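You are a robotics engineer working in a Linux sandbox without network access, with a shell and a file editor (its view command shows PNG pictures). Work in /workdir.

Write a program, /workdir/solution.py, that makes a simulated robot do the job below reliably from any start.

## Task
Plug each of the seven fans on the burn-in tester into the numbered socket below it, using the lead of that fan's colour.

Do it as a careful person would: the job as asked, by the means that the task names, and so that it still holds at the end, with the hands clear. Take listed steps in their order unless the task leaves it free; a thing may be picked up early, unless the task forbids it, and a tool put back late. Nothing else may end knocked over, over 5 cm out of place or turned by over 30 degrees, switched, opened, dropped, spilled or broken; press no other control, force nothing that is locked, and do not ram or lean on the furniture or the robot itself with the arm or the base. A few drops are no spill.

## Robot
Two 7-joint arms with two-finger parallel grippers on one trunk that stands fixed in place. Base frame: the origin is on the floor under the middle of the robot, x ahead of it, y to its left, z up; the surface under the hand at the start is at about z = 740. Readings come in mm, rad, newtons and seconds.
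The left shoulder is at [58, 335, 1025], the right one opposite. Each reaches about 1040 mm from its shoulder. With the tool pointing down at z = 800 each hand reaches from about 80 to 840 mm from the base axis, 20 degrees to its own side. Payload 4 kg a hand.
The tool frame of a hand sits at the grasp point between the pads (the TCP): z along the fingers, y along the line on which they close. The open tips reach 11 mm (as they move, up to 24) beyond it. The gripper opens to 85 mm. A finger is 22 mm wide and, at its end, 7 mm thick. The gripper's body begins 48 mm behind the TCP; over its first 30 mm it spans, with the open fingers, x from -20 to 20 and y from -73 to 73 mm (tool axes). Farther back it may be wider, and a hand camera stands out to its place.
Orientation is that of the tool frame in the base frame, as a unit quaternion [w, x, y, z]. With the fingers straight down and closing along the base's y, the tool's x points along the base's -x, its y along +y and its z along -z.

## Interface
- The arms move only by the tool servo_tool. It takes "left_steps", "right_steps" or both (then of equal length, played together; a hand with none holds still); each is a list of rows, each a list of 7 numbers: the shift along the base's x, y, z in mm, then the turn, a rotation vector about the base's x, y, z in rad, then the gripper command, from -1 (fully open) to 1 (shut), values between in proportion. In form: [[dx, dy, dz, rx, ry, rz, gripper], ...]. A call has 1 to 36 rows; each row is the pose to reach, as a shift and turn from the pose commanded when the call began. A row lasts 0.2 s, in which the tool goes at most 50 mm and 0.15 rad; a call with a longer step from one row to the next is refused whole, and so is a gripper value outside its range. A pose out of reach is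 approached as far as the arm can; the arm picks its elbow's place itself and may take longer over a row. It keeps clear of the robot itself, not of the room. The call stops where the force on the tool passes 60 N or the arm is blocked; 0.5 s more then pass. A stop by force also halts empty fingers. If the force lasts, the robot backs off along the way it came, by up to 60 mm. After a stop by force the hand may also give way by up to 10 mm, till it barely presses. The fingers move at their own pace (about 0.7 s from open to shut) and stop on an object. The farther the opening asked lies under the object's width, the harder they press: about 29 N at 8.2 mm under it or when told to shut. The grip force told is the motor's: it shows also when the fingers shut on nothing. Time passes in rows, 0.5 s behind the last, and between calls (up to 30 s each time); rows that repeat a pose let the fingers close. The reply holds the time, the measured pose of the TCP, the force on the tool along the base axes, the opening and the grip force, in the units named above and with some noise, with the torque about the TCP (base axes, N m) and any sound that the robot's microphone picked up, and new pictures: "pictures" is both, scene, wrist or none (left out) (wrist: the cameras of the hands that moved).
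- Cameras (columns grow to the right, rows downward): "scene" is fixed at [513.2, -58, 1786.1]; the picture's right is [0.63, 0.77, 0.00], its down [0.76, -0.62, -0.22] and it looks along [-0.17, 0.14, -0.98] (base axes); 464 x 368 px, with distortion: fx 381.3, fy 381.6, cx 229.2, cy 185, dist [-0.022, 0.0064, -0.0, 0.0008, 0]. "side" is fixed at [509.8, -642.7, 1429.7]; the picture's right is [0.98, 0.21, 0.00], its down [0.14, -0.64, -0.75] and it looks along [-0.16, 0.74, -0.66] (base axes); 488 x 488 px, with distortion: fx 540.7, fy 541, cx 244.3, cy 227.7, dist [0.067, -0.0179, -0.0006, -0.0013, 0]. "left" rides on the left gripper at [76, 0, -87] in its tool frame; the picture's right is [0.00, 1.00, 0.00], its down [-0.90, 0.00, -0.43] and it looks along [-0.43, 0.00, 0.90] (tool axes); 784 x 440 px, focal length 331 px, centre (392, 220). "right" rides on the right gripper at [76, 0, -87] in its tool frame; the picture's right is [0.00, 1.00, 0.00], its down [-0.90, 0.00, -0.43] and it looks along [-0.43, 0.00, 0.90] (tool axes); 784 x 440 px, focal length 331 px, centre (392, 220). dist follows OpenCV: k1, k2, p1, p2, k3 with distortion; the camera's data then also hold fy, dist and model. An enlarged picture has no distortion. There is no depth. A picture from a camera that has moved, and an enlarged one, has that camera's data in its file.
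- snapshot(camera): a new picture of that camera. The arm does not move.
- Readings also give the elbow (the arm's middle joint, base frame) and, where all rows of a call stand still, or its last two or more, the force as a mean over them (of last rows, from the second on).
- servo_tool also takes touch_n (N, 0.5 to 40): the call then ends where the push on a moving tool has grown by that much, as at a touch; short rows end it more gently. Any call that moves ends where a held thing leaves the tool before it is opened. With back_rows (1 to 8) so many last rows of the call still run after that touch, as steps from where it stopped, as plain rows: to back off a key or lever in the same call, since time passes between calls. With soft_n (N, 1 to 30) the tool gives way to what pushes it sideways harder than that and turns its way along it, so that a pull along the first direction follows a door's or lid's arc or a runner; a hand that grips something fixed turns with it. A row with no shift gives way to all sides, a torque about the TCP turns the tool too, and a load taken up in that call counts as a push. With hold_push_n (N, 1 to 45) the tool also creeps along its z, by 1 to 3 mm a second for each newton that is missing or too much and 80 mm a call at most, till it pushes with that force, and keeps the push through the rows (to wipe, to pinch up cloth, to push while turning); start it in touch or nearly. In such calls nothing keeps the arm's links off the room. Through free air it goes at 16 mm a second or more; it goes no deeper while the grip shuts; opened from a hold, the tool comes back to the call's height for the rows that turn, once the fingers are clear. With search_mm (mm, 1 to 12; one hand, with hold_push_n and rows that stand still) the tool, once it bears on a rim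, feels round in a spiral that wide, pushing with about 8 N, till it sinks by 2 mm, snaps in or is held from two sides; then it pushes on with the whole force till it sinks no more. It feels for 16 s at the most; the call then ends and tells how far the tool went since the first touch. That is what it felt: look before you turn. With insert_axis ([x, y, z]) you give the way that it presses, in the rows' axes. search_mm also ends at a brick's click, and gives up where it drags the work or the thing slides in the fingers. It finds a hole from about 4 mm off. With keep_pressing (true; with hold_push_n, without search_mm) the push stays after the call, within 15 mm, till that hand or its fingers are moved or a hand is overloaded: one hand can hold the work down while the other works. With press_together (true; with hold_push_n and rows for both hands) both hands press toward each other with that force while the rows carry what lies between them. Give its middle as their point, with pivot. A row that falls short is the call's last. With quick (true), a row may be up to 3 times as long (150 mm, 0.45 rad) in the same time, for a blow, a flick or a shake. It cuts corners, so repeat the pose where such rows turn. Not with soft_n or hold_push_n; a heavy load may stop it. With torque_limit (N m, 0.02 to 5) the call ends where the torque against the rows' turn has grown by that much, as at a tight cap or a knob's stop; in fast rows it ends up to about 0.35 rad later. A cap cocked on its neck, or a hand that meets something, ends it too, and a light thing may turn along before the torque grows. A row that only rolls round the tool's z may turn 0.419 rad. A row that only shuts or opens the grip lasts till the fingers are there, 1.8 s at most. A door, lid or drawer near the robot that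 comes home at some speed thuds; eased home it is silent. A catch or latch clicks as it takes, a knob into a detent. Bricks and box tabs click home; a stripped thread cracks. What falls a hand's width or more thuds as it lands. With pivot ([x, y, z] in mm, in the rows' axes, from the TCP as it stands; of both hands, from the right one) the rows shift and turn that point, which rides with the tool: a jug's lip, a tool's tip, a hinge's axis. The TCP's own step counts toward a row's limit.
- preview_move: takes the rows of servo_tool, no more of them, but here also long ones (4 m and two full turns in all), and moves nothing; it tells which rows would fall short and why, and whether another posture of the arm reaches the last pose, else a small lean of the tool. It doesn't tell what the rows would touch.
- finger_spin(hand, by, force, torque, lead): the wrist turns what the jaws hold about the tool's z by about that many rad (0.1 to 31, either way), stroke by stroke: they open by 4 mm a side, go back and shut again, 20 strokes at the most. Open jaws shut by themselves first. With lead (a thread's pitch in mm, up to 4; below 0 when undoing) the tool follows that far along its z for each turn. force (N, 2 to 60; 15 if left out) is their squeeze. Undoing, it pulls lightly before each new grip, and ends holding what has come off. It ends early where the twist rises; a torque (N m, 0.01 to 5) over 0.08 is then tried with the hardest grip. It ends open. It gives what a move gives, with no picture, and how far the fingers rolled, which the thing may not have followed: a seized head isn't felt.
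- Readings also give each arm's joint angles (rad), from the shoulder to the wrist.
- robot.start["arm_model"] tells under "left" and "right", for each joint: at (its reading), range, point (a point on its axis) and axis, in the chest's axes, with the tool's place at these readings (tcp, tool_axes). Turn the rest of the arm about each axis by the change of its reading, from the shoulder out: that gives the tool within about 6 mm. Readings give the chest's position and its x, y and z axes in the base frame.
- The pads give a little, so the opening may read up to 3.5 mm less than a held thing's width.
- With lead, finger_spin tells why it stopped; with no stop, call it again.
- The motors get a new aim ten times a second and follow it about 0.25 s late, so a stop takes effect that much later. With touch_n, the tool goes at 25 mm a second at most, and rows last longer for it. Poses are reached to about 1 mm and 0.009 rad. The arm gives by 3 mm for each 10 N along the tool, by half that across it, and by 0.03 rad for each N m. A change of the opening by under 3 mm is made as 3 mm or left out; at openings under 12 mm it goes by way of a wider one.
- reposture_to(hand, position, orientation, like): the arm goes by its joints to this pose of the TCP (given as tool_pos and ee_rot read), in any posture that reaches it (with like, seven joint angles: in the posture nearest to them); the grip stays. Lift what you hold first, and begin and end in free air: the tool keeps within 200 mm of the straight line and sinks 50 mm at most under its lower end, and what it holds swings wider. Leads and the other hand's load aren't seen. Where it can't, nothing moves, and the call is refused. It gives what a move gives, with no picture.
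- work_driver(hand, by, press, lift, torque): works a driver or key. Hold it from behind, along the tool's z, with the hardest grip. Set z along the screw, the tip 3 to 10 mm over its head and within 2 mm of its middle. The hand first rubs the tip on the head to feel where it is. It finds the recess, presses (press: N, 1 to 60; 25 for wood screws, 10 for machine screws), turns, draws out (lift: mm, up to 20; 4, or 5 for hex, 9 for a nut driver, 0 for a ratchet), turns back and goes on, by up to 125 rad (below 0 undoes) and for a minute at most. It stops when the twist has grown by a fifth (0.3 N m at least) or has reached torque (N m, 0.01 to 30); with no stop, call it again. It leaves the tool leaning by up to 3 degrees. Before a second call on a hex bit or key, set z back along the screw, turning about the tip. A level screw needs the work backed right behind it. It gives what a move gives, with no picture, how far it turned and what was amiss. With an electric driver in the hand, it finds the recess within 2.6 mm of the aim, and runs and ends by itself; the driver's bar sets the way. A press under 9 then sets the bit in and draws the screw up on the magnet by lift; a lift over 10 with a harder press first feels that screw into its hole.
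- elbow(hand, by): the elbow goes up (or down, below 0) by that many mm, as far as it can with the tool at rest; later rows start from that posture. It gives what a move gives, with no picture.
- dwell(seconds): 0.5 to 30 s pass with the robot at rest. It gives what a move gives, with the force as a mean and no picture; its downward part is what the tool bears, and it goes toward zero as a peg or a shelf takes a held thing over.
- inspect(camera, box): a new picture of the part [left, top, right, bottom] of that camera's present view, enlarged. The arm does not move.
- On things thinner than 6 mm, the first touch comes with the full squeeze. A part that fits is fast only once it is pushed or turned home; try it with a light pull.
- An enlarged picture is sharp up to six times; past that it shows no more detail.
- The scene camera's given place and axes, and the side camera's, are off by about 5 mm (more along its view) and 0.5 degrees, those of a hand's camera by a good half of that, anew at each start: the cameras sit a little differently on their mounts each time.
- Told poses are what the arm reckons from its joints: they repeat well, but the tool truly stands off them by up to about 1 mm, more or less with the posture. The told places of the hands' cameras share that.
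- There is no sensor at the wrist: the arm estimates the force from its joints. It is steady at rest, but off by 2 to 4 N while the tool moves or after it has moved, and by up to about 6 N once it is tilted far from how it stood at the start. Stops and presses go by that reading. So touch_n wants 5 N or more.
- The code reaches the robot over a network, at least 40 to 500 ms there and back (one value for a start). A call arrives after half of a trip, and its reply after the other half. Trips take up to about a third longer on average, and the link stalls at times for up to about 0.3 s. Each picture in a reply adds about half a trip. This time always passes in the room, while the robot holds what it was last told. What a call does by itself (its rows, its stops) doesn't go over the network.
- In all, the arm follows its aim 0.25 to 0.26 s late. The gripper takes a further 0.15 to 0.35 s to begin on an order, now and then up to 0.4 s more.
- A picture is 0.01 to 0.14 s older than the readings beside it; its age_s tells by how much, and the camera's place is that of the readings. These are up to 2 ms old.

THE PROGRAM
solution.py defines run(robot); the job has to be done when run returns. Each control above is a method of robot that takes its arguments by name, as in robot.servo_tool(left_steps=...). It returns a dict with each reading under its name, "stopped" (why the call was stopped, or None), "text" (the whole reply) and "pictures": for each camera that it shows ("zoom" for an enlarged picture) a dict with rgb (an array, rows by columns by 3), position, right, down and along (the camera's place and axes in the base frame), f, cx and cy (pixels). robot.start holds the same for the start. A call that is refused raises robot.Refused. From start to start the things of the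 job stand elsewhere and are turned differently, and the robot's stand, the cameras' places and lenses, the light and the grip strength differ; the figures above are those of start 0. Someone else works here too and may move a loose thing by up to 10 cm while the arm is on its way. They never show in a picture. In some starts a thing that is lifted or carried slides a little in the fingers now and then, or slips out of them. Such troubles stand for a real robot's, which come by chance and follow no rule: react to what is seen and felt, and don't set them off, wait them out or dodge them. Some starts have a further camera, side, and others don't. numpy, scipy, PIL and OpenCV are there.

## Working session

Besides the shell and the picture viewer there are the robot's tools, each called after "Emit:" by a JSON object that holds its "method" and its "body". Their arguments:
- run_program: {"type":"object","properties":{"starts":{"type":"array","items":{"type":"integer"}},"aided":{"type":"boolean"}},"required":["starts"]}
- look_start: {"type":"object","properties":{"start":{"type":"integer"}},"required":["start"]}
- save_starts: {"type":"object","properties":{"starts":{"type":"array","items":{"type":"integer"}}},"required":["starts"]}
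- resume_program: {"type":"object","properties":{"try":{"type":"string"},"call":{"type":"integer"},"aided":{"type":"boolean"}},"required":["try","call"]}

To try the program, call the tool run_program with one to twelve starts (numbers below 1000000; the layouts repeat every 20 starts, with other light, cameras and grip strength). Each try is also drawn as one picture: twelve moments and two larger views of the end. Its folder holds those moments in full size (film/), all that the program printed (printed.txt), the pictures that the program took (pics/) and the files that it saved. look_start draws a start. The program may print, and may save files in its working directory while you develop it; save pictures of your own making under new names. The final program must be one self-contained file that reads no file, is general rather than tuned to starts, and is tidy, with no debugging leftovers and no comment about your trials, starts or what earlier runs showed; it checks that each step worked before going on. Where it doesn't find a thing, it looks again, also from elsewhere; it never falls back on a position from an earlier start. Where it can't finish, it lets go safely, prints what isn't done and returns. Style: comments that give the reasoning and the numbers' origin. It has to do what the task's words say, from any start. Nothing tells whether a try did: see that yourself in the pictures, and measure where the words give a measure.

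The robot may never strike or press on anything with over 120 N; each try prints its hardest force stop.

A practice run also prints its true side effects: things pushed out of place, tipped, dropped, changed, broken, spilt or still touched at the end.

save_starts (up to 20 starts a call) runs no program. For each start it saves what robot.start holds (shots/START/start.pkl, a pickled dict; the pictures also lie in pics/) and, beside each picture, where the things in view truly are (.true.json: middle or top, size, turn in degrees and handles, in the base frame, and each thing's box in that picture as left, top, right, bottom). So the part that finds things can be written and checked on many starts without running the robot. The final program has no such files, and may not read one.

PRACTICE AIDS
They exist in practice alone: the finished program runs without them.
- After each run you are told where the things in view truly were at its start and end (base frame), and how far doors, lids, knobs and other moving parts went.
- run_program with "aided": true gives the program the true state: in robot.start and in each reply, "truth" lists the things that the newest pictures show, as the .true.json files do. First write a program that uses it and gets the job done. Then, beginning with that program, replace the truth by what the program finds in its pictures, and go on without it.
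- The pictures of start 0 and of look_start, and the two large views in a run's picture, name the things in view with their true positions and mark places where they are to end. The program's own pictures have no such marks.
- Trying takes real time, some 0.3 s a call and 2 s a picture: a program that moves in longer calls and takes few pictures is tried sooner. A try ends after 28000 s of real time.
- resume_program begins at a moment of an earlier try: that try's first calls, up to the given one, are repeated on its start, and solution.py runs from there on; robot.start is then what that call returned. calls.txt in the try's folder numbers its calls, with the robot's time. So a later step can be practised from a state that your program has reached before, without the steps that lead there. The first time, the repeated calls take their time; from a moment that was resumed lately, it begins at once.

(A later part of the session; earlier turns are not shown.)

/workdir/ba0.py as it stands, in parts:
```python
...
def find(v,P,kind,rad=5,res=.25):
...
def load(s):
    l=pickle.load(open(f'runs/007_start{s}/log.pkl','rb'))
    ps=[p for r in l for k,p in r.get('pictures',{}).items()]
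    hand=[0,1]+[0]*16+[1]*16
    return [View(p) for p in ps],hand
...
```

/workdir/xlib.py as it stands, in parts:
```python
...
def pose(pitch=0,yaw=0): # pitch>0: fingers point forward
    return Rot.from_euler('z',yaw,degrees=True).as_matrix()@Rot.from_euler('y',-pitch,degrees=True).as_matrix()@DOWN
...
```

View /workdir/v/m.png

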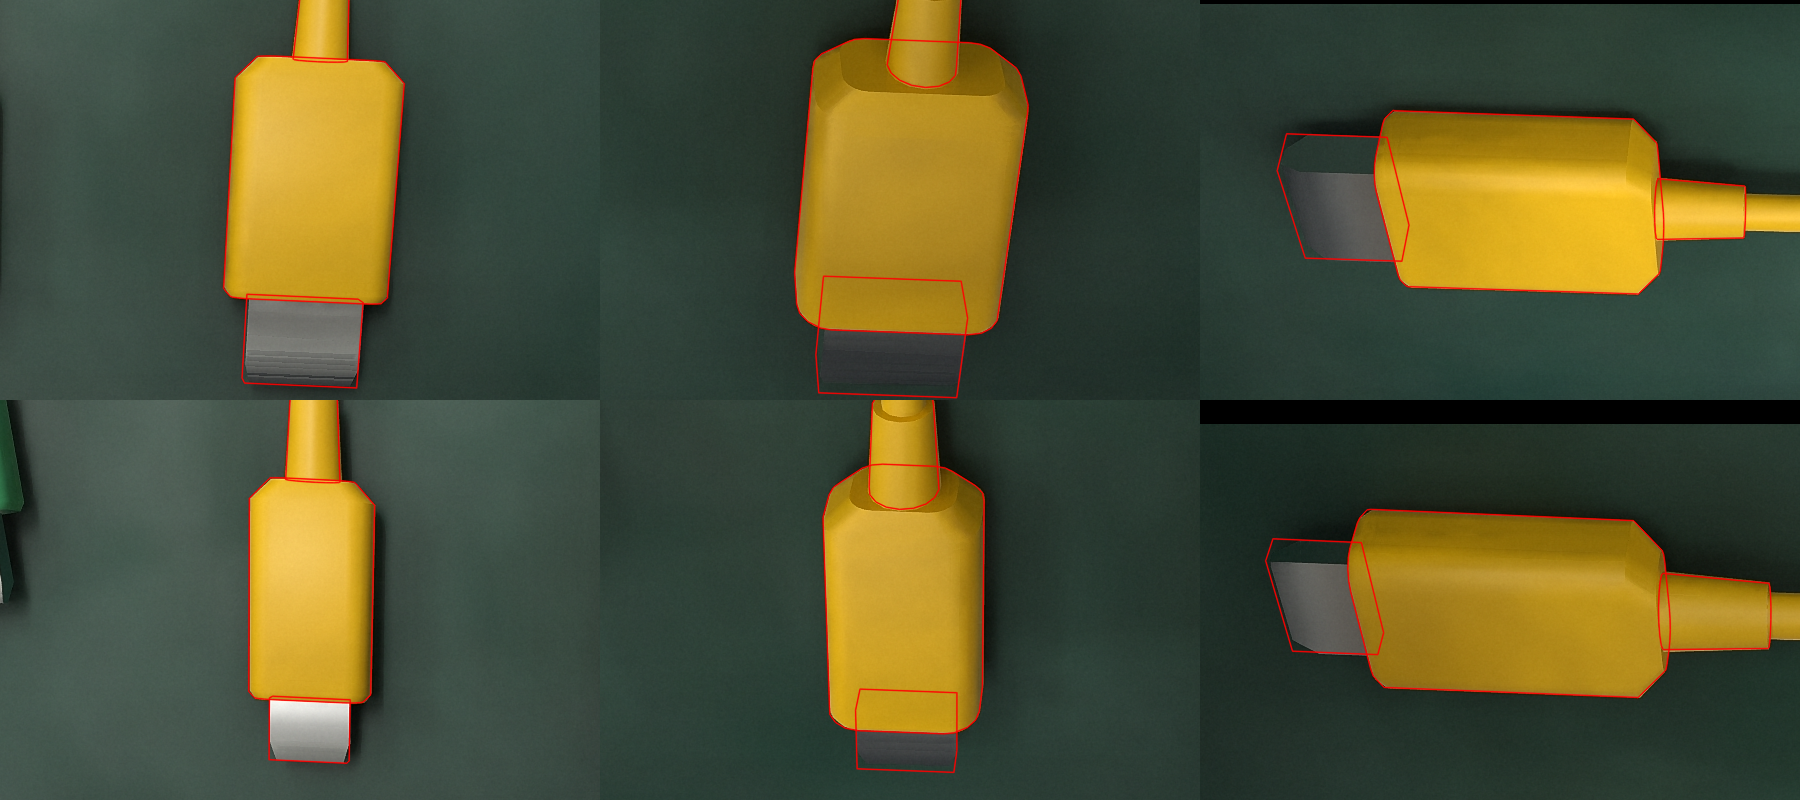

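```bash
cd /workdir; mkdir -p src; cat > src/a_head.py <<'EOF'
"""Plug the seven fans of the burn-in tester into their sockets.

Only the hand cameras are used. All places are in the tester's frame, in mm:
the origin lies on the table under socket 4, x runs into the panel, y to the
left and z up.
"""
from dataclasses import dataclass

import cv2
import numpy as np
from scipy.optimize import linear_sum_assignment
from scipy.spatial.transform import Rotation

# The tester, as triangulated from enlarged hand-camera pictures.
SOCKETS = np.array([[0.0, 240.0 - 80.0 * i, 31.0] for i in range(7)])
PORTS = SOCKETS + [49.6, -40.0, 52.0]   # each fan's port, above its socket
PANEL_TOP = 52.3                        # height of the panel's upper edge
PANEL_LENGTH, PANEL_MIDDLE = 600.0, -20.0
TABLE_Z = 740.0                         # base frame, from the robot's data sheet

# Hues of the leads and their fans in degrees; white has none.
HUES = {"pink": 346, "orange": 21, "yellow": 45, "green": 145,
        "blue": 214, "purple": 266, "white": None}

# The gripper, from its data sheet.
FULL_OPENING = 85.0
FINGER_WIDTH, FINGER_THICKNESS = 22.0, 7.5
TOOL_DOWN = np.diag([-1.0, 1.0, -1.0])  # fingers down, closing along y


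class Trouble(Exception):
    """A step did not work; the text says how that showed."""


def turn(yaw=0.0, pitch=0.0, roll=0.0):
    """Rotation matrix; a positive pitch lifts the x axis."""
    return Rotation.from_euler("ZYX", [yaw, -pitch, roll]).as_matrix()


def ramp(value, low, high):
    return np.clip((value - low) / (high - low), 0.0, 1.0)


def peak_offset(before, at, after):
    """Where a parabola through three evenly spaced values has its top."""
    return 0.5 * (before - after) / np.minimum(before - 2 * at + after, -1e-9)


def robust_solve(residuals, x, rounds):
    """Gauss-Newton on residuals in standard deviations; outliers lose weight."""
    for _ in range(rounds):
        r = residuals(x)
        jacobian = np.array([(residuals(x + 1e-5 * e) - r) / 1e-5 for e in np.eye(len(x))]).T
        weight = 1 / np.sqrt(1 + (r / 2) ** 2)
        x = x - np.linalg.lstsq(jacobian * weight[:, None], r * weight, rcond=None)[0]
    return x


EOF
cat > src/b_view.py <<'EOF'
# ---------------------------------------------------------------- pictures

class View:
    """A hand-camera picture, placed in the frame given by `origin` and `axes`.

    `mount` corrects the camera's told pose: a shift and a turn in its own axes.
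    """

    def __init__(self, picture, mount, origin, axes):
        self.picture = picture
        self.rgb = picture["rgb"]
        self.focal = picture["f"]
        self.centre = np.array([picture["cx"], picture["cy"]]) - 0.5  # to pixel indices
        told = np.array([picture["right"], picture["down"], picture["along"]])
        self.place = (picture["position"] + mount[:3] @ told - origin) @ axes
        self.axes = Rotation.from_rotvec(mount[3:]).as_matrix() @ told @ axes
        self.cache = {}

    def pixels(self, points):
        seen = (np.asarray(points, float) - self.place) @ self.axes.T
        return self.centre + self.focal * seen[..., :2] / np.maximum(seen[..., 2:], 1e-3)

    def on_plane(self, pixels, axis, value):
        """The points seen at these pixels whose coordinate `axis` is `value`."""
        flat = (np.asarray(pixels, float) - self.centre) / self.focal
        rays = flat @ self.axes[:2] + self.axes[2]
        return self.place + rays * ((value - self.place[axis]) / rays[..., axis:axis + 1])

    def scale(self, point):
        """Pixels per mm at a point."""
        return self.focal / max((np.asarray(point) - self.place) @ self.axes[2], 1.0)

    def shows(self, point, margin):
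        u, v = self.pixels(point)
        rows, columns = self.rgb.shape[:2]
        return margin < u < columns - margin and margin < v < rows - margin

    def sample(self, image, points):
        return read_pixels(image, self.pixels(points))

    def strength(self, colour):
        """How strongly each pixel shows a lead's colour, in grey levels.

        It is linear in the pixel's values, so a blurred edge stays in its place.
        """
        if colour not in self.cache:
            rgb = cv2.GaussianBlur(self.rgb.astype(np.float32), (0, 0), 0.6)
            if HUES[colour] is None:
                level = 2 * rgb.min(2) - rgb.max(2)
            else:
                along, across = chroma(rgb, HUES[colour])
                # 12 degrees of hue are free: the colour cast differs between cameras.
                level = along - 3 * np.maximum(abs(across) - 0.2 * along, 0)
            self.cache[colour] = np.maximum(level, 0).astype(np.float32)
        return self.cache[colour]

    def mask(self, colour):
        """0 to 1: whether each pixel shows a lead's colour rather than the green table."""
        if "table" not in self.cache:
            hsv = cv2.cvtColor(self.rgb.astype(np.float32), cv2.COLOR_RGB2HSV)
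            table = (abs(hsv[..., 0] - 155) < 35) & (hsv[..., 1] > 0.15) & (hsv[..., 2] > 35)
            table[:8, :8] = True    # never empty
            self.cache["table"] = (np.percentile(hsv[..., 2][table], 60),
                                   np.percentile(self.strength("green")[table], 60))
        brightness, greenness = self.cache["table"]
        # In full light a lead is at least twice as bright as the table, and the
        # green lead three times as green; the steps lie about half way.
        step = {"white": 1.35 * brightness, "green": 1.9 * greenness}.get(colour, 0.4 * brightness)
        return ramp(self.strength(colour), 0.75 * step, 1.25 * step).astype(np.float32)


def read_pixels(image, pixels):
    pixels = pixels.astype(np.float32)
    return cv2.remap(image, pixels[..., 0], pixels[..., 1], cv2.INTER_LINEAR)


def chroma(rgb, hue):
    """The parts of a colour's chroma along a hue and across it."""
    a = rgb[..., 0] - (rgb[..., 1] + rgb[..., 2]) / 2
    b = (rgb[..., 1] - rgb[..., 2]) * 0.866
    cos, sin = np.cos(np.radians(hue)), np.sin(np.radians(hue))
    return a * cos + b * sin, b * cos - a * sin


def grid(xs, ys, zs):
    """Points of a plane along the axes: two ranges and one number."""
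    return np.stack(np.meshgrid(xs, ys, zs, indexing="ij"), -1).squeeze()


# -------------------------------------------------------------- the tester

def find_panel_edge(views):
    """Place and yaw of the long edge between the dark panel and the light top.

    The views are in the base frame. Returns None unless most of the edge shows.
    """
    images = []
    for view in views:
        light = np.log(cv2.GaussianBlur(view.rgb.min(2).astype(np.float32), (0, 0), 1) + 15)
        valid = np.ones_like(light)
        valid[268:] = 0     # the open fingers begin at this row
        images.append(np.dstack([light * valid, valid]))
    plane = grid(np.arange(-250, 300, 2.0), np.arange(-600, 700, 2.0), 0.0)
    best_score, best = 0.4, None     # an edge seen whole scores 0.6
    for yaw in np.radians(np.arange(-15, 15.1, 0.5)):
        points = plane @ turn(yaw).T + [550, 0, TABLE_Z + PANEL_TOP]
        total = sum(view.sample(image, points) for view, image in zip(views, images))
        seen = total[..., 1] > 0.99
        light = total[..., 0] / np.maximum(total[..., 1], 1e-3)
        rise = np.where(seen[4:] & seen[:-4], np.clip(light[4:] - light[:-4], 0, 1) - 0.4, 0)
        score = cv2.blur(rise, (int(PANEL_LENGTH / 2), 1), borderType=cv2.BORDER_CONSTANT)
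        i, j = np.unravel_index(score.argmax(), score.shape)
        if score[i, j] > best_score:
            origin = points[i + 2, j] - turn(yaw) @ [0, PANEL_MIDDLE, PANEL_TOP]
            best_score, best = score[i, j], (origin, yaw)
    return best


def match_hole(view, hole, reach_y, reach_z):
    """Where an empty socket or port really shows, as a pixel, or None.

    The upright face round the expected place is resampled and compared with a
    drawing: a white frame and a bright rim round a socket, a dark slot for a port.
    """
    if not view.shows(hole, 12):
        return None
    step = 0.25
    is_socket = hole[2] < PANEL_TOP
    half_y, half_z = (18.0, 14.5) if is_socket else (8.0, 6.0)

    def face(y, z):
        return grid(0.0, np.arange(-y, y + step / 2, step), np.arange(-z, z + step / 2, step))

    def box(width, height):
        inside = ramp([width / 2, height / 2] - abs(face(half_y, half_z)[..., 1:]), -step / 2, step / 2)
        return inside.prod(-1)

    if is_socket:
        drawing = box(31, 26) - box(28.6, 24) + box(14.6, 6.8) - 1.3 * box(13.4, 5.6)
    else:
        drawing = -box(9.5, 3.7)
    per_mm = np.linalg.norm(view.pixels(hole + np.eye(3)[1:]) - view.pixels(hole), axis=1)
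    blur = 0.7 / per_mm / step      # the camera blurs by about 0.7 px
    drawing = cv2.GaussianBlur(drawing.astype(np.float32), (0, 0), sigmaX=blur[1], sigmaY=blur[0])
    seen = view.sample(view.rgb.astype(np.float32).mean(2), hole + face(half_y + reach_y, half_z + reach_z))
    fit = cv2.matchTemplate(seen, drawing, cv2.TM_CCOEFF_NORMED)
    i, j = np.unravel_index(fit.argmax(), fit.shape)
    inner = 0 < i < fit.shape[0] - 1 and 0 < j < fit.shape[1] - 1
    if not inner or fit[i, j] < (0.7 if is_socket else 0.82):
        return None
    shift = [0, (i + peak_offset(*fit[i - 1:i + 2, j])) * step - reach_y,
             (j + peak_offset(*fit[i, j - 1:j + 2])) * step - reach_z]
    return view.pixels(hole + shift)


def adjust_camera(pictures, origin, yaw):
    """Fit the camera's mount and the tester's pose to the holes in several pictures.

    Returns the mount, the origin, the yaw and how many holes fit within a pixel.
    """
    holes = np.vstack([SOCKETS, PORTS])
    start = np.r_[np.zeros(6), origin, yaw]
    # Mount: a good half of 5 mm and 0.5 degrees (data sheet). Tester: the rough find.
    spread = np.r_[3, 3, 3, 0.006, 0.006, 0.006, 10, 20, 10, 0.03]

    def views(x):
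        return [View(picture, x[:6], x[6:9], turn(x[9])) for picture in pictures]

    def misses(x):
        return np.concatenate([(view.pixels(holes[list(found)]) - np.reshape(list(found.values()), (-1, 2)))
                               for view, found in zip(views(x), sightings)])

    x = start
    for reach_y, reach_z, noise in ((25, 14, 2.0), (6, 6, 0.5), (3, 3, 0.3)):
        sightings = [{n: pixel for n, hole in enumerate(holes)
                      if (pixel := match_hole(view, hole, reach_y, reach_z)) is not None}
                     for view in views(x)]
        x = robust_solve(lambda x: np.r_[misses(x).ravel() / noise, (x - start) / spread], x, 8)
    return x[:6], x[6:9], x[9], int((np.linalg.norm(misses(x), axis=1) < 1).sum())


def fan_colours(views):
    """The colour name of each fan, read beside its port; every name is used once."""
    cost = np.zeros((7, 7))
    for i, port in enumerate(PORTS):
        # The empty port shows, so nothing hides that end face.
        clear = [view for view in views if match_hole(view, port, 3, 3) is not None]
        if not clear:
            raise Trouble(f"fan {i + 1} was not seen")
        patch = port + grid(0.0, [-9.0, -7.0, 7.0, 9.0], [-3.0, 0.0, 3.0, 6.0])
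        rgb = np.median([view.sample(view.rgb, patch) for view in clear], axis=(0, 1, 2))
        for j, hue in enumerate(HUES.values()):
            along, across = chroma(rgb / rgb.max(), hue or 0)
            wanted = 0.0 if hue is None else 0.4    # the fans are pastel
            cost[i, j] = (along - wanted) ** 2 + across ** 2
    return [list(HUES)[j] for j in linear_sum_assignment(cost)[1]]


EOF
cat > src/c_plug.py <<'EOF'
# --------------------------------------------------------------- the plugs

def ring(x, width, height, radius):
    """Corner points of a rounded rectangle across a plug's axis."""
    arc = np.linspace(0, np.pi / 2, 4)
    corner = np.c_[width / 2 - radius + radius * np.cos(arc), height / 2 - radius + radius * np.sin(arc)]
    points = np.vstack([corner * sign for sign in ([1, 1], [1, -1], [-1, 1], [-1, -1])])
    return np.c_[np.full(len(points), x), points]


class Kind:
    """A plug's shape, measured in enlarged pictures. Its frame sits in the middle
    of the coloured body, with x toward the metal tip."""

    def __init__(self, name, length, width, height, tip, holes):
        self.name, self.length, self.width, self.height = name, length, width, height
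        self.tip, self.holes = tip, holes
        front = self.front = length / 2
        self.body = np.vstack([ring(front, width - 1, height - 1, 2.3), ring(front - 0.5, width, height, 2.8),
                               ring(2 - front, width, height, 2.8), ring(-front, width - 4, height - 2.4, 2.2)])
        self.sleeve = np.vstack([ring(-front, 5.6, 5.6, 2.8), ring(-front - 8, 4.6, 4.6, 2.3)])
        self.cord = np.vstack([ring(-front - 8, 3.6, 3.6, 1.8), ring(-front - 16, 3.6, 3.6, 1.8)])
        self.metal = np.vstack([ring(front, width - 4.5, height / 2, 1), ring(front + tip, width - 4.5, height / 2, 1)])


WIDE = Kind("wide", 24.0, 17.0, 9.2, 8.5, SOCKETS)
SMALL = Kind("small", 22.0, 12.5, 8.3, 6.5, PORTS)


@dataclass
class Plug:
    colour: str
    kind: Kind
    pose: np.ndarray        # x, y, z, yaw, pitch, roll
    quality: float = 0.0    # the share of its outline that a picture confirmed

    def points(self, own):
        """Points given in the plug's own frame."""
        return np.asarray(own, float) @ turn(*self.pose[3:]).T + self.pose[:3]


def outline(view, plug):
    """Points round a plug's outline in its own frame, with the picture's outward normals."""
    parts = []
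    for corners, count in ((plug.kind.body, 72), (plug.kind.sleeve, 20)):
        pixels = view.pixels(plug.points(corners))
        order = cv2.convexHull(pixels.astype(np.float32), returnPoints=False)[:, 0]
        order = np.r_[order, order[0]]
        sides = np.diff(pixels[order], axis=0)
        lengths = np.linalg.norm(sides, axis=1)
        ends = np.cumsum(lengths)
        along = (np.arange(count) + 0.5) * ends[-1] / count
        side = np.searchsorted(ends, along)
        share = (1 - (ends[side] - along) / lengths[side])[:, None]
        points = corners[order[side]] * (1 - share) + corners[order[side + 1]] * share
        normals = sides[side][:, ::-1] * [1, -1] / lengths[side, None]
        parts.append((points, normals, pixels[order].astype(np.float32)))
    kept = []
    for (points, normals, _), (_, _, other) in (parts, parts[::-1]):
        # No edge shows where body, sleeve and cord run into each other.
        margin = 0.7 * view.scale(plug.pose[:3])
        free = np.array([cv2.pointPolygonTest(other, tuple(p), True) < -margin
                         for p in view.pixels(plug.points(points))])
        free &= points[:, 0] > -plug.kind.front - 7.9
        kept.append((points[free], normals[free]))
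    return [np.vstack(part) for part in zip(*kept)]


def find_edges(view, plug, reach):
    """Look along each outline normal, `reach` mm either way, for the colour's end.

    Returns the outline points, their normals, the edges' pixels, and which were found.
    """
    points, normals = outline(view, plug)
    pixels = view.pixels(plug.points(points))
    strength = view.strength(plug.colour)
    half = max(reach * view.scale(plug.pose[:3]), 1.5)
    steps = np.arange(-np.ceil(half) - 2.5, np.ceil(half) + 2.6, 0.5)
    profile = read_pixels(strength, pixels[:, None] + steps[:, None] * normals[:, None])
    fall = profile[:, :-4] - profile[:, 4:]     # over two pixels
    offsets = steps[2:-2]
    best = 3 + (fall * np.exp(-0.5 * (offsets / half) ** 2))[:, 3:-3].argmax(1)
    rows = np.arange(len(best))
    top = grid(np.linspace(-8, 8, 5), np.linspace(-3, 3, 3), plug.kind.height / 2)
    level = np.median(view.sample(strength, plug.points(top)))
    found = (fall[rows, best] > max(0.1 * level, 6)) & (profile[rows, best + 7] < 0.7 * profile[rows, best - 3])
    fine = np.clip(peak_offset(fall[rows, best - 1], fall[rows, best], fall[rows, best + 1]), -1, 1)
    return points, normals, pixels + (offsets[best] + 0.5 * fine)[:, None] * normals, found


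def fit_plug(views, guess, spread, reaches=(3.0, 1.5, 0.8)):
    """Refine a plug's pose on its outline in the views; `spread` says how far
    each number of the guess may be off."""
    plug = Plug(guess.colour, guess.kind, guess.pose)

    def misses(pose):
        moved = Plug(plug.colour, plug.kind, pose)
        return [((view.pixels(moved.points(points)) - pixels) * normals).sum(1)[found] / view.scale(pose[:3])
                for view, (points, normals, pixels, found) in zip(views, edges)]

    for reach in reaches:
        edges = [find_edges(view, plug, reach) for view in views]
        noise = 0.15 * reach
        plug.pose = robust_solve(
            lambda pose: np.r_[np.concatenate(misses(pose)) / noise, (pose - guess.pose) / spread], plug.pose, 4)
    plug.quality = min((abs(miss) < max(0.5, 0.8 / view.scale(plug.pose[:3]))).sum() / max(len(edge[0]), 1)
                       for view, miss, edge in zip(views, misses(plug.pose), edges))
    return plug


LYING = np.array([5, 5, 0.3, 0.3, 0.02, 0.05])     # spread of a plug that lies on the table
GOOD = 0.6                                         # outline share from which a plug counts as seen


def paint(view, plug, parts, corner, shape):
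    """A plug's parts as this view shows them on a 1 mm map of the plane z = 4."""
    image = np.zeros(shape, np.uint8)
    for part in parts:
        flat = view.on_plane(view.pixels(plug.points(part)), 2, 4.0)[:, 1::-1] - corner[::-1]
        cv2.fillConvexPoly(image, cv2.convexHull(np.round(flat * 8).astype(np.int32)), 1, shift=3)
    return image


class Map:
    """The table before the panel as one view shows it, a pixel to the mm."""

    def __init__(self, view, middle, half=(170, 260)):
        self.view = view
        self.corner = np.round(np.asarray(middle[:2]) - half)
        self.points = grid(*(c + np.arange(2 * h) for c, h in zip(self.corner, half)), 4.0)
        before_panel = self.points[..., 0] < -1
        self.masks = {colour: view.sample(view.mask(colour), self.points) * before_panel for colour in HUES}
        self.anything = np.max(list(self.masks.values()), axis=0)

    def plugs(self, colour):
        """The plugs of a colour that lie on the table, the best first."""
        own = self.masks[colour]
        # A plug fills a 10 mm square; a cord, 3.6 mm thick, fills less than half of it.
        thick = cv2.GaussianBlur(cv2.blur(own, (10, 10)), (0, 0), 2)
        # Another lead may lie across a plug, so it counts neither for nor against.
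        evidence = np.pad(np.maximum(own, 0.5 * self.anything), 45).astype(np.float32)
        found = []
        for _ in range(5):
            i, j = np.unravel_index(thick.argmax(), thick.shape)
            if thick[i, j] < 0.55:
                break
            cv2.circle(thick, (int(j), int(i)), 13, 0, -1)
            guesses = self.guess_poses(colour, evidence[i:i + 91, j:j + 91], self.points[i, j])
            found += [fit_plug([self.view], guess, LYING) for guess in guesses]
        kept = []
        for plug in sorted(found, key=lambda plug: -plug.quality):
            apart = all(np.linalg.norm(plug.pose[:2] - other.pose[:2]) > 11 for other in kept)
            if apart and plug.quality > 0.4:
                kept.append(plug)
        return kept

    def guess_poses(self, colour, window, middle):
        """Per kind, the pose whose silhouette best covers a 91 mm window's colour."""
        guesses = []
        for kind in (WIDE, SMALL):
            best = (0.45, None)
            for yaw in np.radians(np.arange(-180, 180, 15)):
                plug = Plug(colour, kind, np.array([middle[0], middle[1], kind.height / 2, yaw, 0, 0]))
                inside = paint(self.view, plug, (kind.body, kind.sleeve, kind.cord), middle[:2] - 36, (73, 73))
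                around = cv2.dilate(inside, np.ones((7, 7), np.uint8)) - inside
                kernel = inside / max(inside.sum(), 1) - around / max(around.sum(), 1)
                score = cv2.matchTemplate(window, kernel.astype(np.float32), cv2.TM_CCORR)
                if score.max() > best[0]:
                    plug.pose[:2] += np.array(np.unravel_index(score.argmax(), score.shape)) - 9
                    best = (score.max(), plug)
            guesses += [best[1]] if best[1] else []
        return guesses


EOF
cat > t_det.py <<'EOF'
import sys,pickle,time,json,glob
exec(''.join(open(f'src/{n}.py').read() for n in('a_head','b_view','c_plug')))
np.set_printoptions(precision=2,suppress=True,linewidth=170)
def draw(im,view,p,col=(255,0,0)):
    for part in (p.kind.body,p.kind.sleeve,p.kind.metal):
        cv2.polylines(im,[(cv2.convexHull(view.pixels(p.points(part)).astype(np.float32))*16).astype(np.int32)],True,col,1,cv2.LINE_AA,4)
for s in (0,2,4,9):
    l=pickle.load(open(f'runs/007_start{s}/log.pkl','rb'))
    ps=[p for r in l for k,p in r.get('pictures',{}).items()]
    t=time.time(); e=find_panel_edge([View(p,np.zeros(6),np.zeros(3),np.eye(3)) for p in ps[:2]]); print(s,e,time.time()-t)
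    if e is None: e=(np.array([634.,46,740]),0.)
    T=max((json.load(open(f))['things'] for f in glob.glob(f'shots/{s}/pics/*.true.json')),key=len)
    allv=[]
    for b in (2,18):
        t=time.time(); m,o,y,n=adjust_camera([ps[b+i] for i in (3,6,7,8,11)],*e); print(m*[1,1,1,57,57,57],o,y*57,n,time.time()-t)
        allv+=[View(ps[b+i],m,o,turn(y)) for i in (0,3,5,6,7,8,11)]
        for k in (0,):
            v=View(ps[b+k],m,o,turn(y)); t=time.time(); M=Map(v,[-120,v.place[1]])
            for c in HUES:
                for p in M.plugs(c):
                    ctr=turn(y)@p.points([(p.kind.tip-8)/2,0,0])+o
                    tt=min((t_ for t_ in T if 'plug' in t_['name']),key=lambda t_:np.linalg.norm(ctr-t_['centre']))
                    print('   ',c,p.kind.name,round(p.quality,2),p.pose[:3],np.degrees(p.pose[3:]).round(0),*((tt['name'],ctr-tt['centre'],round(np.degrees(p.pose[3])-tt['yaw']-90)) if np.linalg.norm(ctr-tt['centre'])<20 else ()))
            print(time.time()-t)
    print(fan_colours(allv))
EOF
python3 t_det.py 2>&1 | cut -c1-130 | head -120
```

```text
0 (array([484.46,  52.57, 740.  ]), np.float64(-0.008726646259971648)) 0.9311041831970215
[ 1.81  3.03  3.4  -0.41  0.07 -0.16] [485.64  49.21 740.24] -0.28646474601539723 24 1.0736112594604492
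    pink wide 1.0 [-53.91 293.34   8.01] [ 8. -1. -0.] wide plug [ 0.45 -3.14  4.24] 1
    pink small 1.0 [-47.81 254.61   6.77] [ 8. -1. -2.] small plug [ 1.37 -2.04  3.02] 1
    orange small 1.0 [-50.48  37.22   4.27] [-3.  1. 22.] small plug [ 0.6  -1.27  0.49] -1
    orange wide 0.96 [-47.98  77.07   0.36] [-3. -0. -3.] wide plug [ 2.29 -1.48 -3.4 ] -1
    yellow wide 1.0 [-50.14  77.35   4.96] [-3. -1.  2.] wide plug [ 0.14 -1.2   1.2 ] -1
    yellow small 1.0 [-50.59  37.01   4.13] [-3. -1. -6.] small plug [ 0.49 -1.47  0.39] -1
    green wide 0.99 [-69.74  -3.59   4.97] [ 8.  8. 28.] wide plug [ 0.13 -2.    1.24] 2
    green small 0.95 [-64.32 -43.8    4.21] [ 7.  7. 40.] small plug [ 0.36 -3.35  0.36] 1
    green small 0.85 [-76.83   7.57  30.03] [ 4.  1. -4.]
    blue small 1.0 [-41.29 124.89  13.66] [12. -9.  0.] small plug [-2.75 -1.84 10.01] 0
    blue wide 0.97 [-49.28 163.35  10.93] [13. -4.  2.] wide plug [-1.57 -2.14  7.15] 1
    purple wide 1.0 [-99.73 -87.13   4.58] [14.  0.  0.] wide plug [-0.28 -1.35  0.82] 1
    purple small 1.0 [ -89.62 -125.92    4.14] [14.  1.  1.] small plug [-0.33 -1.43  0.36] 1
1.2700204849243164
[ 1.17  1.02 -7.64  0.29 -0.01  0.22] [483.59  51.51 739.76] 0.08743811640787157 22 0.9684138298034668
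    orange wide 1.0 [ -62.5  -272.37    7.37] [20.  0. -5.]
    orange small 1.0 [ -47.48 -310.51    5.15] [20. -1. -5.]
    yellow wide 0.99 [-51.51  74.82   9.18] [-1. -2.  6.] wide plug [-3.79 -1.75  4.93] 1
    yellow small 0.96 [-54.42  31.34  14.45] [ 0. -4.  8.] small plug [-5.62 -5.23 10.25] 2
    green wide 1.0 [-69.78  -1.06   4.54] [ 7. -1. -0.] wide plug [-1.94  2.38  0.29] 1
    green small 1.0 [-64.67 -40.89   4.03] [ 7. -2.  3.] small plug [-1.76  1.44 -0.18] 1
    green small 0.72 [-75.71 -11.58  26.08] [12. -1.  2.]
    purple small 1.0 [ -91.29 -125.2    10.71] [13.  0.  0.] small plug [-3.24  1.    6.46] 0
    purple wide 0.96 [-100.59  -86.52    8.35] [13.  0. -1.] wide plug [-2.62  0.9   4.11] 0
    white wide 0.84 [ -71.51 -164.72    7.66] [4. 0. 7.]
    white small 0.83 [ -66.65 -205.84    3.16] [ 3. -1.  1.]
1.2616872787475586
['pink', 'blue', 'yellow', 'green', 'purple', 'white', 'orange']
2 None 0.8203089237213135
[ 0.41 -0.39 -2.93  0.07 -0.21 -0.02] [635.09  49.22 740.22] -0.011731075397432013 29 1.040163278579712
    pink wide 1.0 [-64.51 276.25   7.86] [-8. -2.  2.] wide plug [-1.12 -2.56  4.07] 2
    pink small 1.0 [-70.81 235.73   9.46] [-9. -1.  0.] small plug [-1.41 -2.92  5.7 ] 1
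    yellow wide 1.0 [-34.12  93.37   7.99] [ 3. -1. -1.] wide plug [-1.76 -1.39  4.2 ] 0
    yellow small 1.0 [-29.45  53.07   4.37] [ 2. -0. -3.] small plug [-0.1  -1.74  0.59] -1
    green wide 1.0 [-42.74  13.07  -1.16] [-16.   0.  -4.] wide plug [ 2.6  -3.77 -4.94] -1
    green small 0.97 [-54.53 -24.33   4.28] [-18.  -3.  -9.] small plug [-0.15 -1.87  0.53] -3
    green small 0.9 [-65.32  32.33  56.06] [-20. -20.  -2.]
    blue small 0.99 [-63.82 125.39  10.69] [-2. -1. -2.] small plug [-2.45 -1.36  6.92] 0
    blue wide 0.97 [-63.91 164.13  12.67] [-1. -2.  1.] wide plug [-2.54 -2.65  8.88] 1
    purple small 1.0 [-107.11 -129.5     4.02] [ 4.  0. -1.] small plug [ 0.21 -2.32  0.24] 0
    purple wide 0.99 [-110.7   -89.56    4.48] [ 3. -1. -0.] wide plug [-0.38 -2.31  0.69] -1
    white wide 1.0 [ -48.83 -133.44    6.64] [-2. -2. -5.]
1.261791467666626
[ 0.55  2.26 -1.51  0.11 -0.53 -0.16] [633.98  50.46 740.85] 0.15071137361479123 24 0.8822698593139648
    orange wide 1.0 [ -35.45 -219.92    4.68] [ 8. -0. -6.]
    orange small 1.0 [ -28.78 -259.22    4.43] [ 8.  0. -1.]
    yellow small 1.0 [-32.51  49.33  10.71] [ 4. -1.  4.] small plug [-4.41 -4.35  7.58] 1
    yellow wide 1.0 [-34.48  90.76   8.69] [ 4. -1.  4.] wide plug [-3.48 -2.85  5.54] 1
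    green wide 1.0 [-45.18  16.9    4.59] [-15.  -1.   3.] wide plug [-1.    1.17  1.44] 0
    green small 1.0 [-54.77 -22.01   4.09] [-15.  -0.  -5.] small plug [-1.45  1.49  0.95] 0
    purple wide 1.0 [-110.89  -87.84    5.17] [ 4. -1.  3.] wide plug [-1.42  0.34  2.02] 0
    purple small 1.0 [-107.43 -128.05    5.18] [ 4. -1. -3.] small plug [-0.86  0.08  2.05] 0
    white wide 1.0 [ -50.27 -134.25    9.45] [-1. -0. -1.]
    white small 0.95 [ -47.86 -174.4     4.29] [-0. -0.  2.]
1.072758674621582
['pink', 'blue', 'yellow', 'green', 'purple', 'white', 'orange']
4 (array([436., 100., 740.]), np.float64(0.0)) 0.8049373626708984
[ 1.01  0.19  3.16 -0.09 -0.34  0.18] [435.62  99.53 740.21] -0.022518683434909984 26 1.0078907012939453
    pink wide 1.0 [-35.04 296.51   5.3 ] [-18.  -2.   3.] wide plug [-0.07 -0.02  1.51] 1
    pink small 1.0 [-47.33 258.41   4.65] [-17.  -3.   3.] small plug [0.67 0.18 0.91] 2
    orange wide 0.95 [-37.88  85.51   3.94] [-4. -4. -6.] wide plug [1.02 0.04 0.14] -1
    orange small 0.91 [-39.32  45.21   3.91] [ -5.  -1. -19.] small plug [ 1.57 -1.18  0.14] -2
    yellow wide 1.0 [-39.16  85.52   5.93] [-3. -0.  2.] wide plug [-0.26  0.05  2.15] 0
    yellow small 1.0 [-39.88  45.18   4.19] [-4. -1. -2.] small plug [ 1.   -1.23  0.42] -1
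    green wide 1.0 [-58.21  -6.32   4.5 ] [30.  1.  5.] wide plug [ 0.62 -1.64  0.72] 0
    green small 1.0 [-37.02 -40.25   4.17] [30. -0.  4.] small plug [ 0.93 -1.08  0.39] 0
    blue small 1.0 [-78.61 120.62   9.11] [-5.  3. -4.] small plug [-0.69 -0.75  5.29] 0
    blue wide 0.95 [-76.6  159.5   11.27] [-6.  5.  4.] wide plug [-1.68 -1.97  7.51] -1
    purple wide 1.0 [-72.64 -87.24   4.06] [6. 0. 2.] wide plug [ 0.19 -1.65  0.27] 1
    purple small 1.0 [ -67.87 -126.82    3.89] [6. 1. 4.] small plug [ 0.95 -1.35  0.09] 1
    white wide 0.88 [-145.86 -102.96    4.68] [17. -0. -8.]
    white small 0.66 [-129.34 -142.04    4.45] [ -8. -18.  32.]
1.293478012084961
[ 0.75  0.24 -3.74 -0.04  0.23 -0.04] [435.01  98.52 740.03] -0.04923223305064551 24 0.8973667621612549
    orange wide 1.0 [ -48.86 -177.75    7.43] [ 2. -1. -0.]
    orange small 1.0 [ -46.41 -217.15    7.63] [ 2. -0.  3.]
    yellow small 1.0 [-43.86  39.    13.6 ] [-2. -2.  7.] small plug [-3.56 -8.42  9.66] 1
    yellow wide 0.96 [-40.19  82.62   8.49] [-1. -2.  7.] wide plug [-1.85 -3.83  4.52] 2
    green wide 1.0 [-58.07  -4.33   3.31] [31.  1. -2.] wide plug [ 0.15 -0.63 -0.65] 1
    green small 1.0 [-37.38 -39.39   4.22] [31. -2.  1.] small plug [-0.04 -1.22  0.28] 1
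    green small 0.73 [-66.7  -20.26  30.94] [28. -1.  3.]
    purple small 1.0 [ -68.26 -125.88    4.42] [ 5. -0. -5.] small plug [-0.11 -1.37  0.46] 0
    purple wide 0.95 [-73.31 -86.15   5.98] [ 6. -1. -0.] wide plug [-1.13 -1.54  2.01] 1
    white small 0.89 [-134.47 -140.53   10.47] [15. -0.  6.]
    white wide 0.87 [-145.62 -102.84   10.54] [15. -0.  4.]
1.1441020965576172
['pink', 'blue', 'yellow', 'green', 'purple', 'white', 'orange']
9 (array([534., 104., 740.]), np.float64(0.0)) 0.7692129611968994
[ 1.74  1.72  0.89 -0.29  0.23  0.07] [535.32 100.09 739.94] 0.17540403960586587 27 1.01377534866333
    pink wide 1.0 [-91.69 242.54   9.19] [21.  1. -3.] wide plug [-1.89 -2.57  5.13] 0
    pink small 0.99 [-80.45 204.43   7.41] [21.  0. -7.] small plug [-1.46 -1.    3.35] 0
    yellow wide 1.0 [-41.37 161.4    6.72] [ 9. -0.  1.] wide plug [-1.3  -0.6   2.66] 0
    yellow small 1.0 [-34.48 121.98   6.34] [ 9. -1.  6.] small plug [-1.28 -0.16  2.29] 0
    green small 1.0 [-65.95 -45.16   4.02] [-4. -1.  2.] small plug [-0.24 -1.23 -0.02] -1
    green wide 0.92 [-64.73  -5.86   4.77] [-0. 12. 24.] wide plug [-0.15 -1.97  0.76] 3
    green small 0.78 [-72.65   6.7   31.44] [-6. -3. -8.]
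    blue wide 1.0 [-110.6   140.8    10.73] [-19.   2.   1.] wide plug [-1.48 -0.53  5.67] -1
    blue small 1.0 [-119.75  107.21    7.88] [-14.   3.  -7.] small plug [-0.49  0.11  3.78] 0
    purple small 1.0 [ -38.31 -127.31    4.31] [-4. -1.  1.] small plug [ 0.65 -0.28  0.27] -1
    purple wide 1.0 [-36.68 -87.8    4.31] [-3.  1.  1.] wide plug [ 0.15 -0.84  0.25] 1
    purple small 0.83 [-42.43 -77.35  19.77] [-6. -1.  3.] wide plug [-6.62  9.68 15.72] -2
    white wide 0.88 [-108.07 -142.56    5.41] [ 7. -1. -5.]
1.1881160736083984
[-0.51  1.83  1.81 -0.    0.33  0.12] [533.63  99.77 739.69] -0.1351465893452032 23 0.9035444259643555
    orange small 1.0 [ -75.3  -304.97    4.69] [ 7.  0. -6.]
    orange small 0.72 [ -86.23 -254.56   27.84] [ 2. -0.  4.]
    orange wide 0.71 [ -81.2  -264.37    6.79] [-173.    1.    6.]
    yellow wide 0.89 [ -81.14 -267.14    4.32] [ 8.  5. 13.]
    yellow wide 0.79 [ -75.46 -305.3     4.37] [16. 10. 26.]
    green small 1.0 [-67.46 -46.03   9.88] [-3. -1. -4.] small plug [-3.69 -2.06  5.58] 0
    green wide 0.99 [-66.1   -7.04  10.4 ] [-4.  2.  5.] wide plug [-3.23 -3.13  6.1 ] -1
    blue small 0.92 [-119.65  108.36    4.42] [-13.   1.  18.] small plug [-1.5   1.59  0.1 ] 1
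    purple wide 1.0 [-33.41 -84.78  -2.85] [-3. -0.  6.] wide plug [ 1.27  2.05 -7.17] 1
    purple small 1.0 [ -37.66 -126.68    3.74] [ -3. -11.  10.] small plug [-1.07  0.22 -0.42] 0
    purple small 0.58 [-46.62 -90.98  30.09] [ 1. -4.  1.]
    white wide 0.89 [-107.94 -142.67    6.66] [ 8. -0.  3.]
    white small 0.72 [-100.47 -182.46    4.29] [-173.    2.    6.]
1.0965521335601807
```

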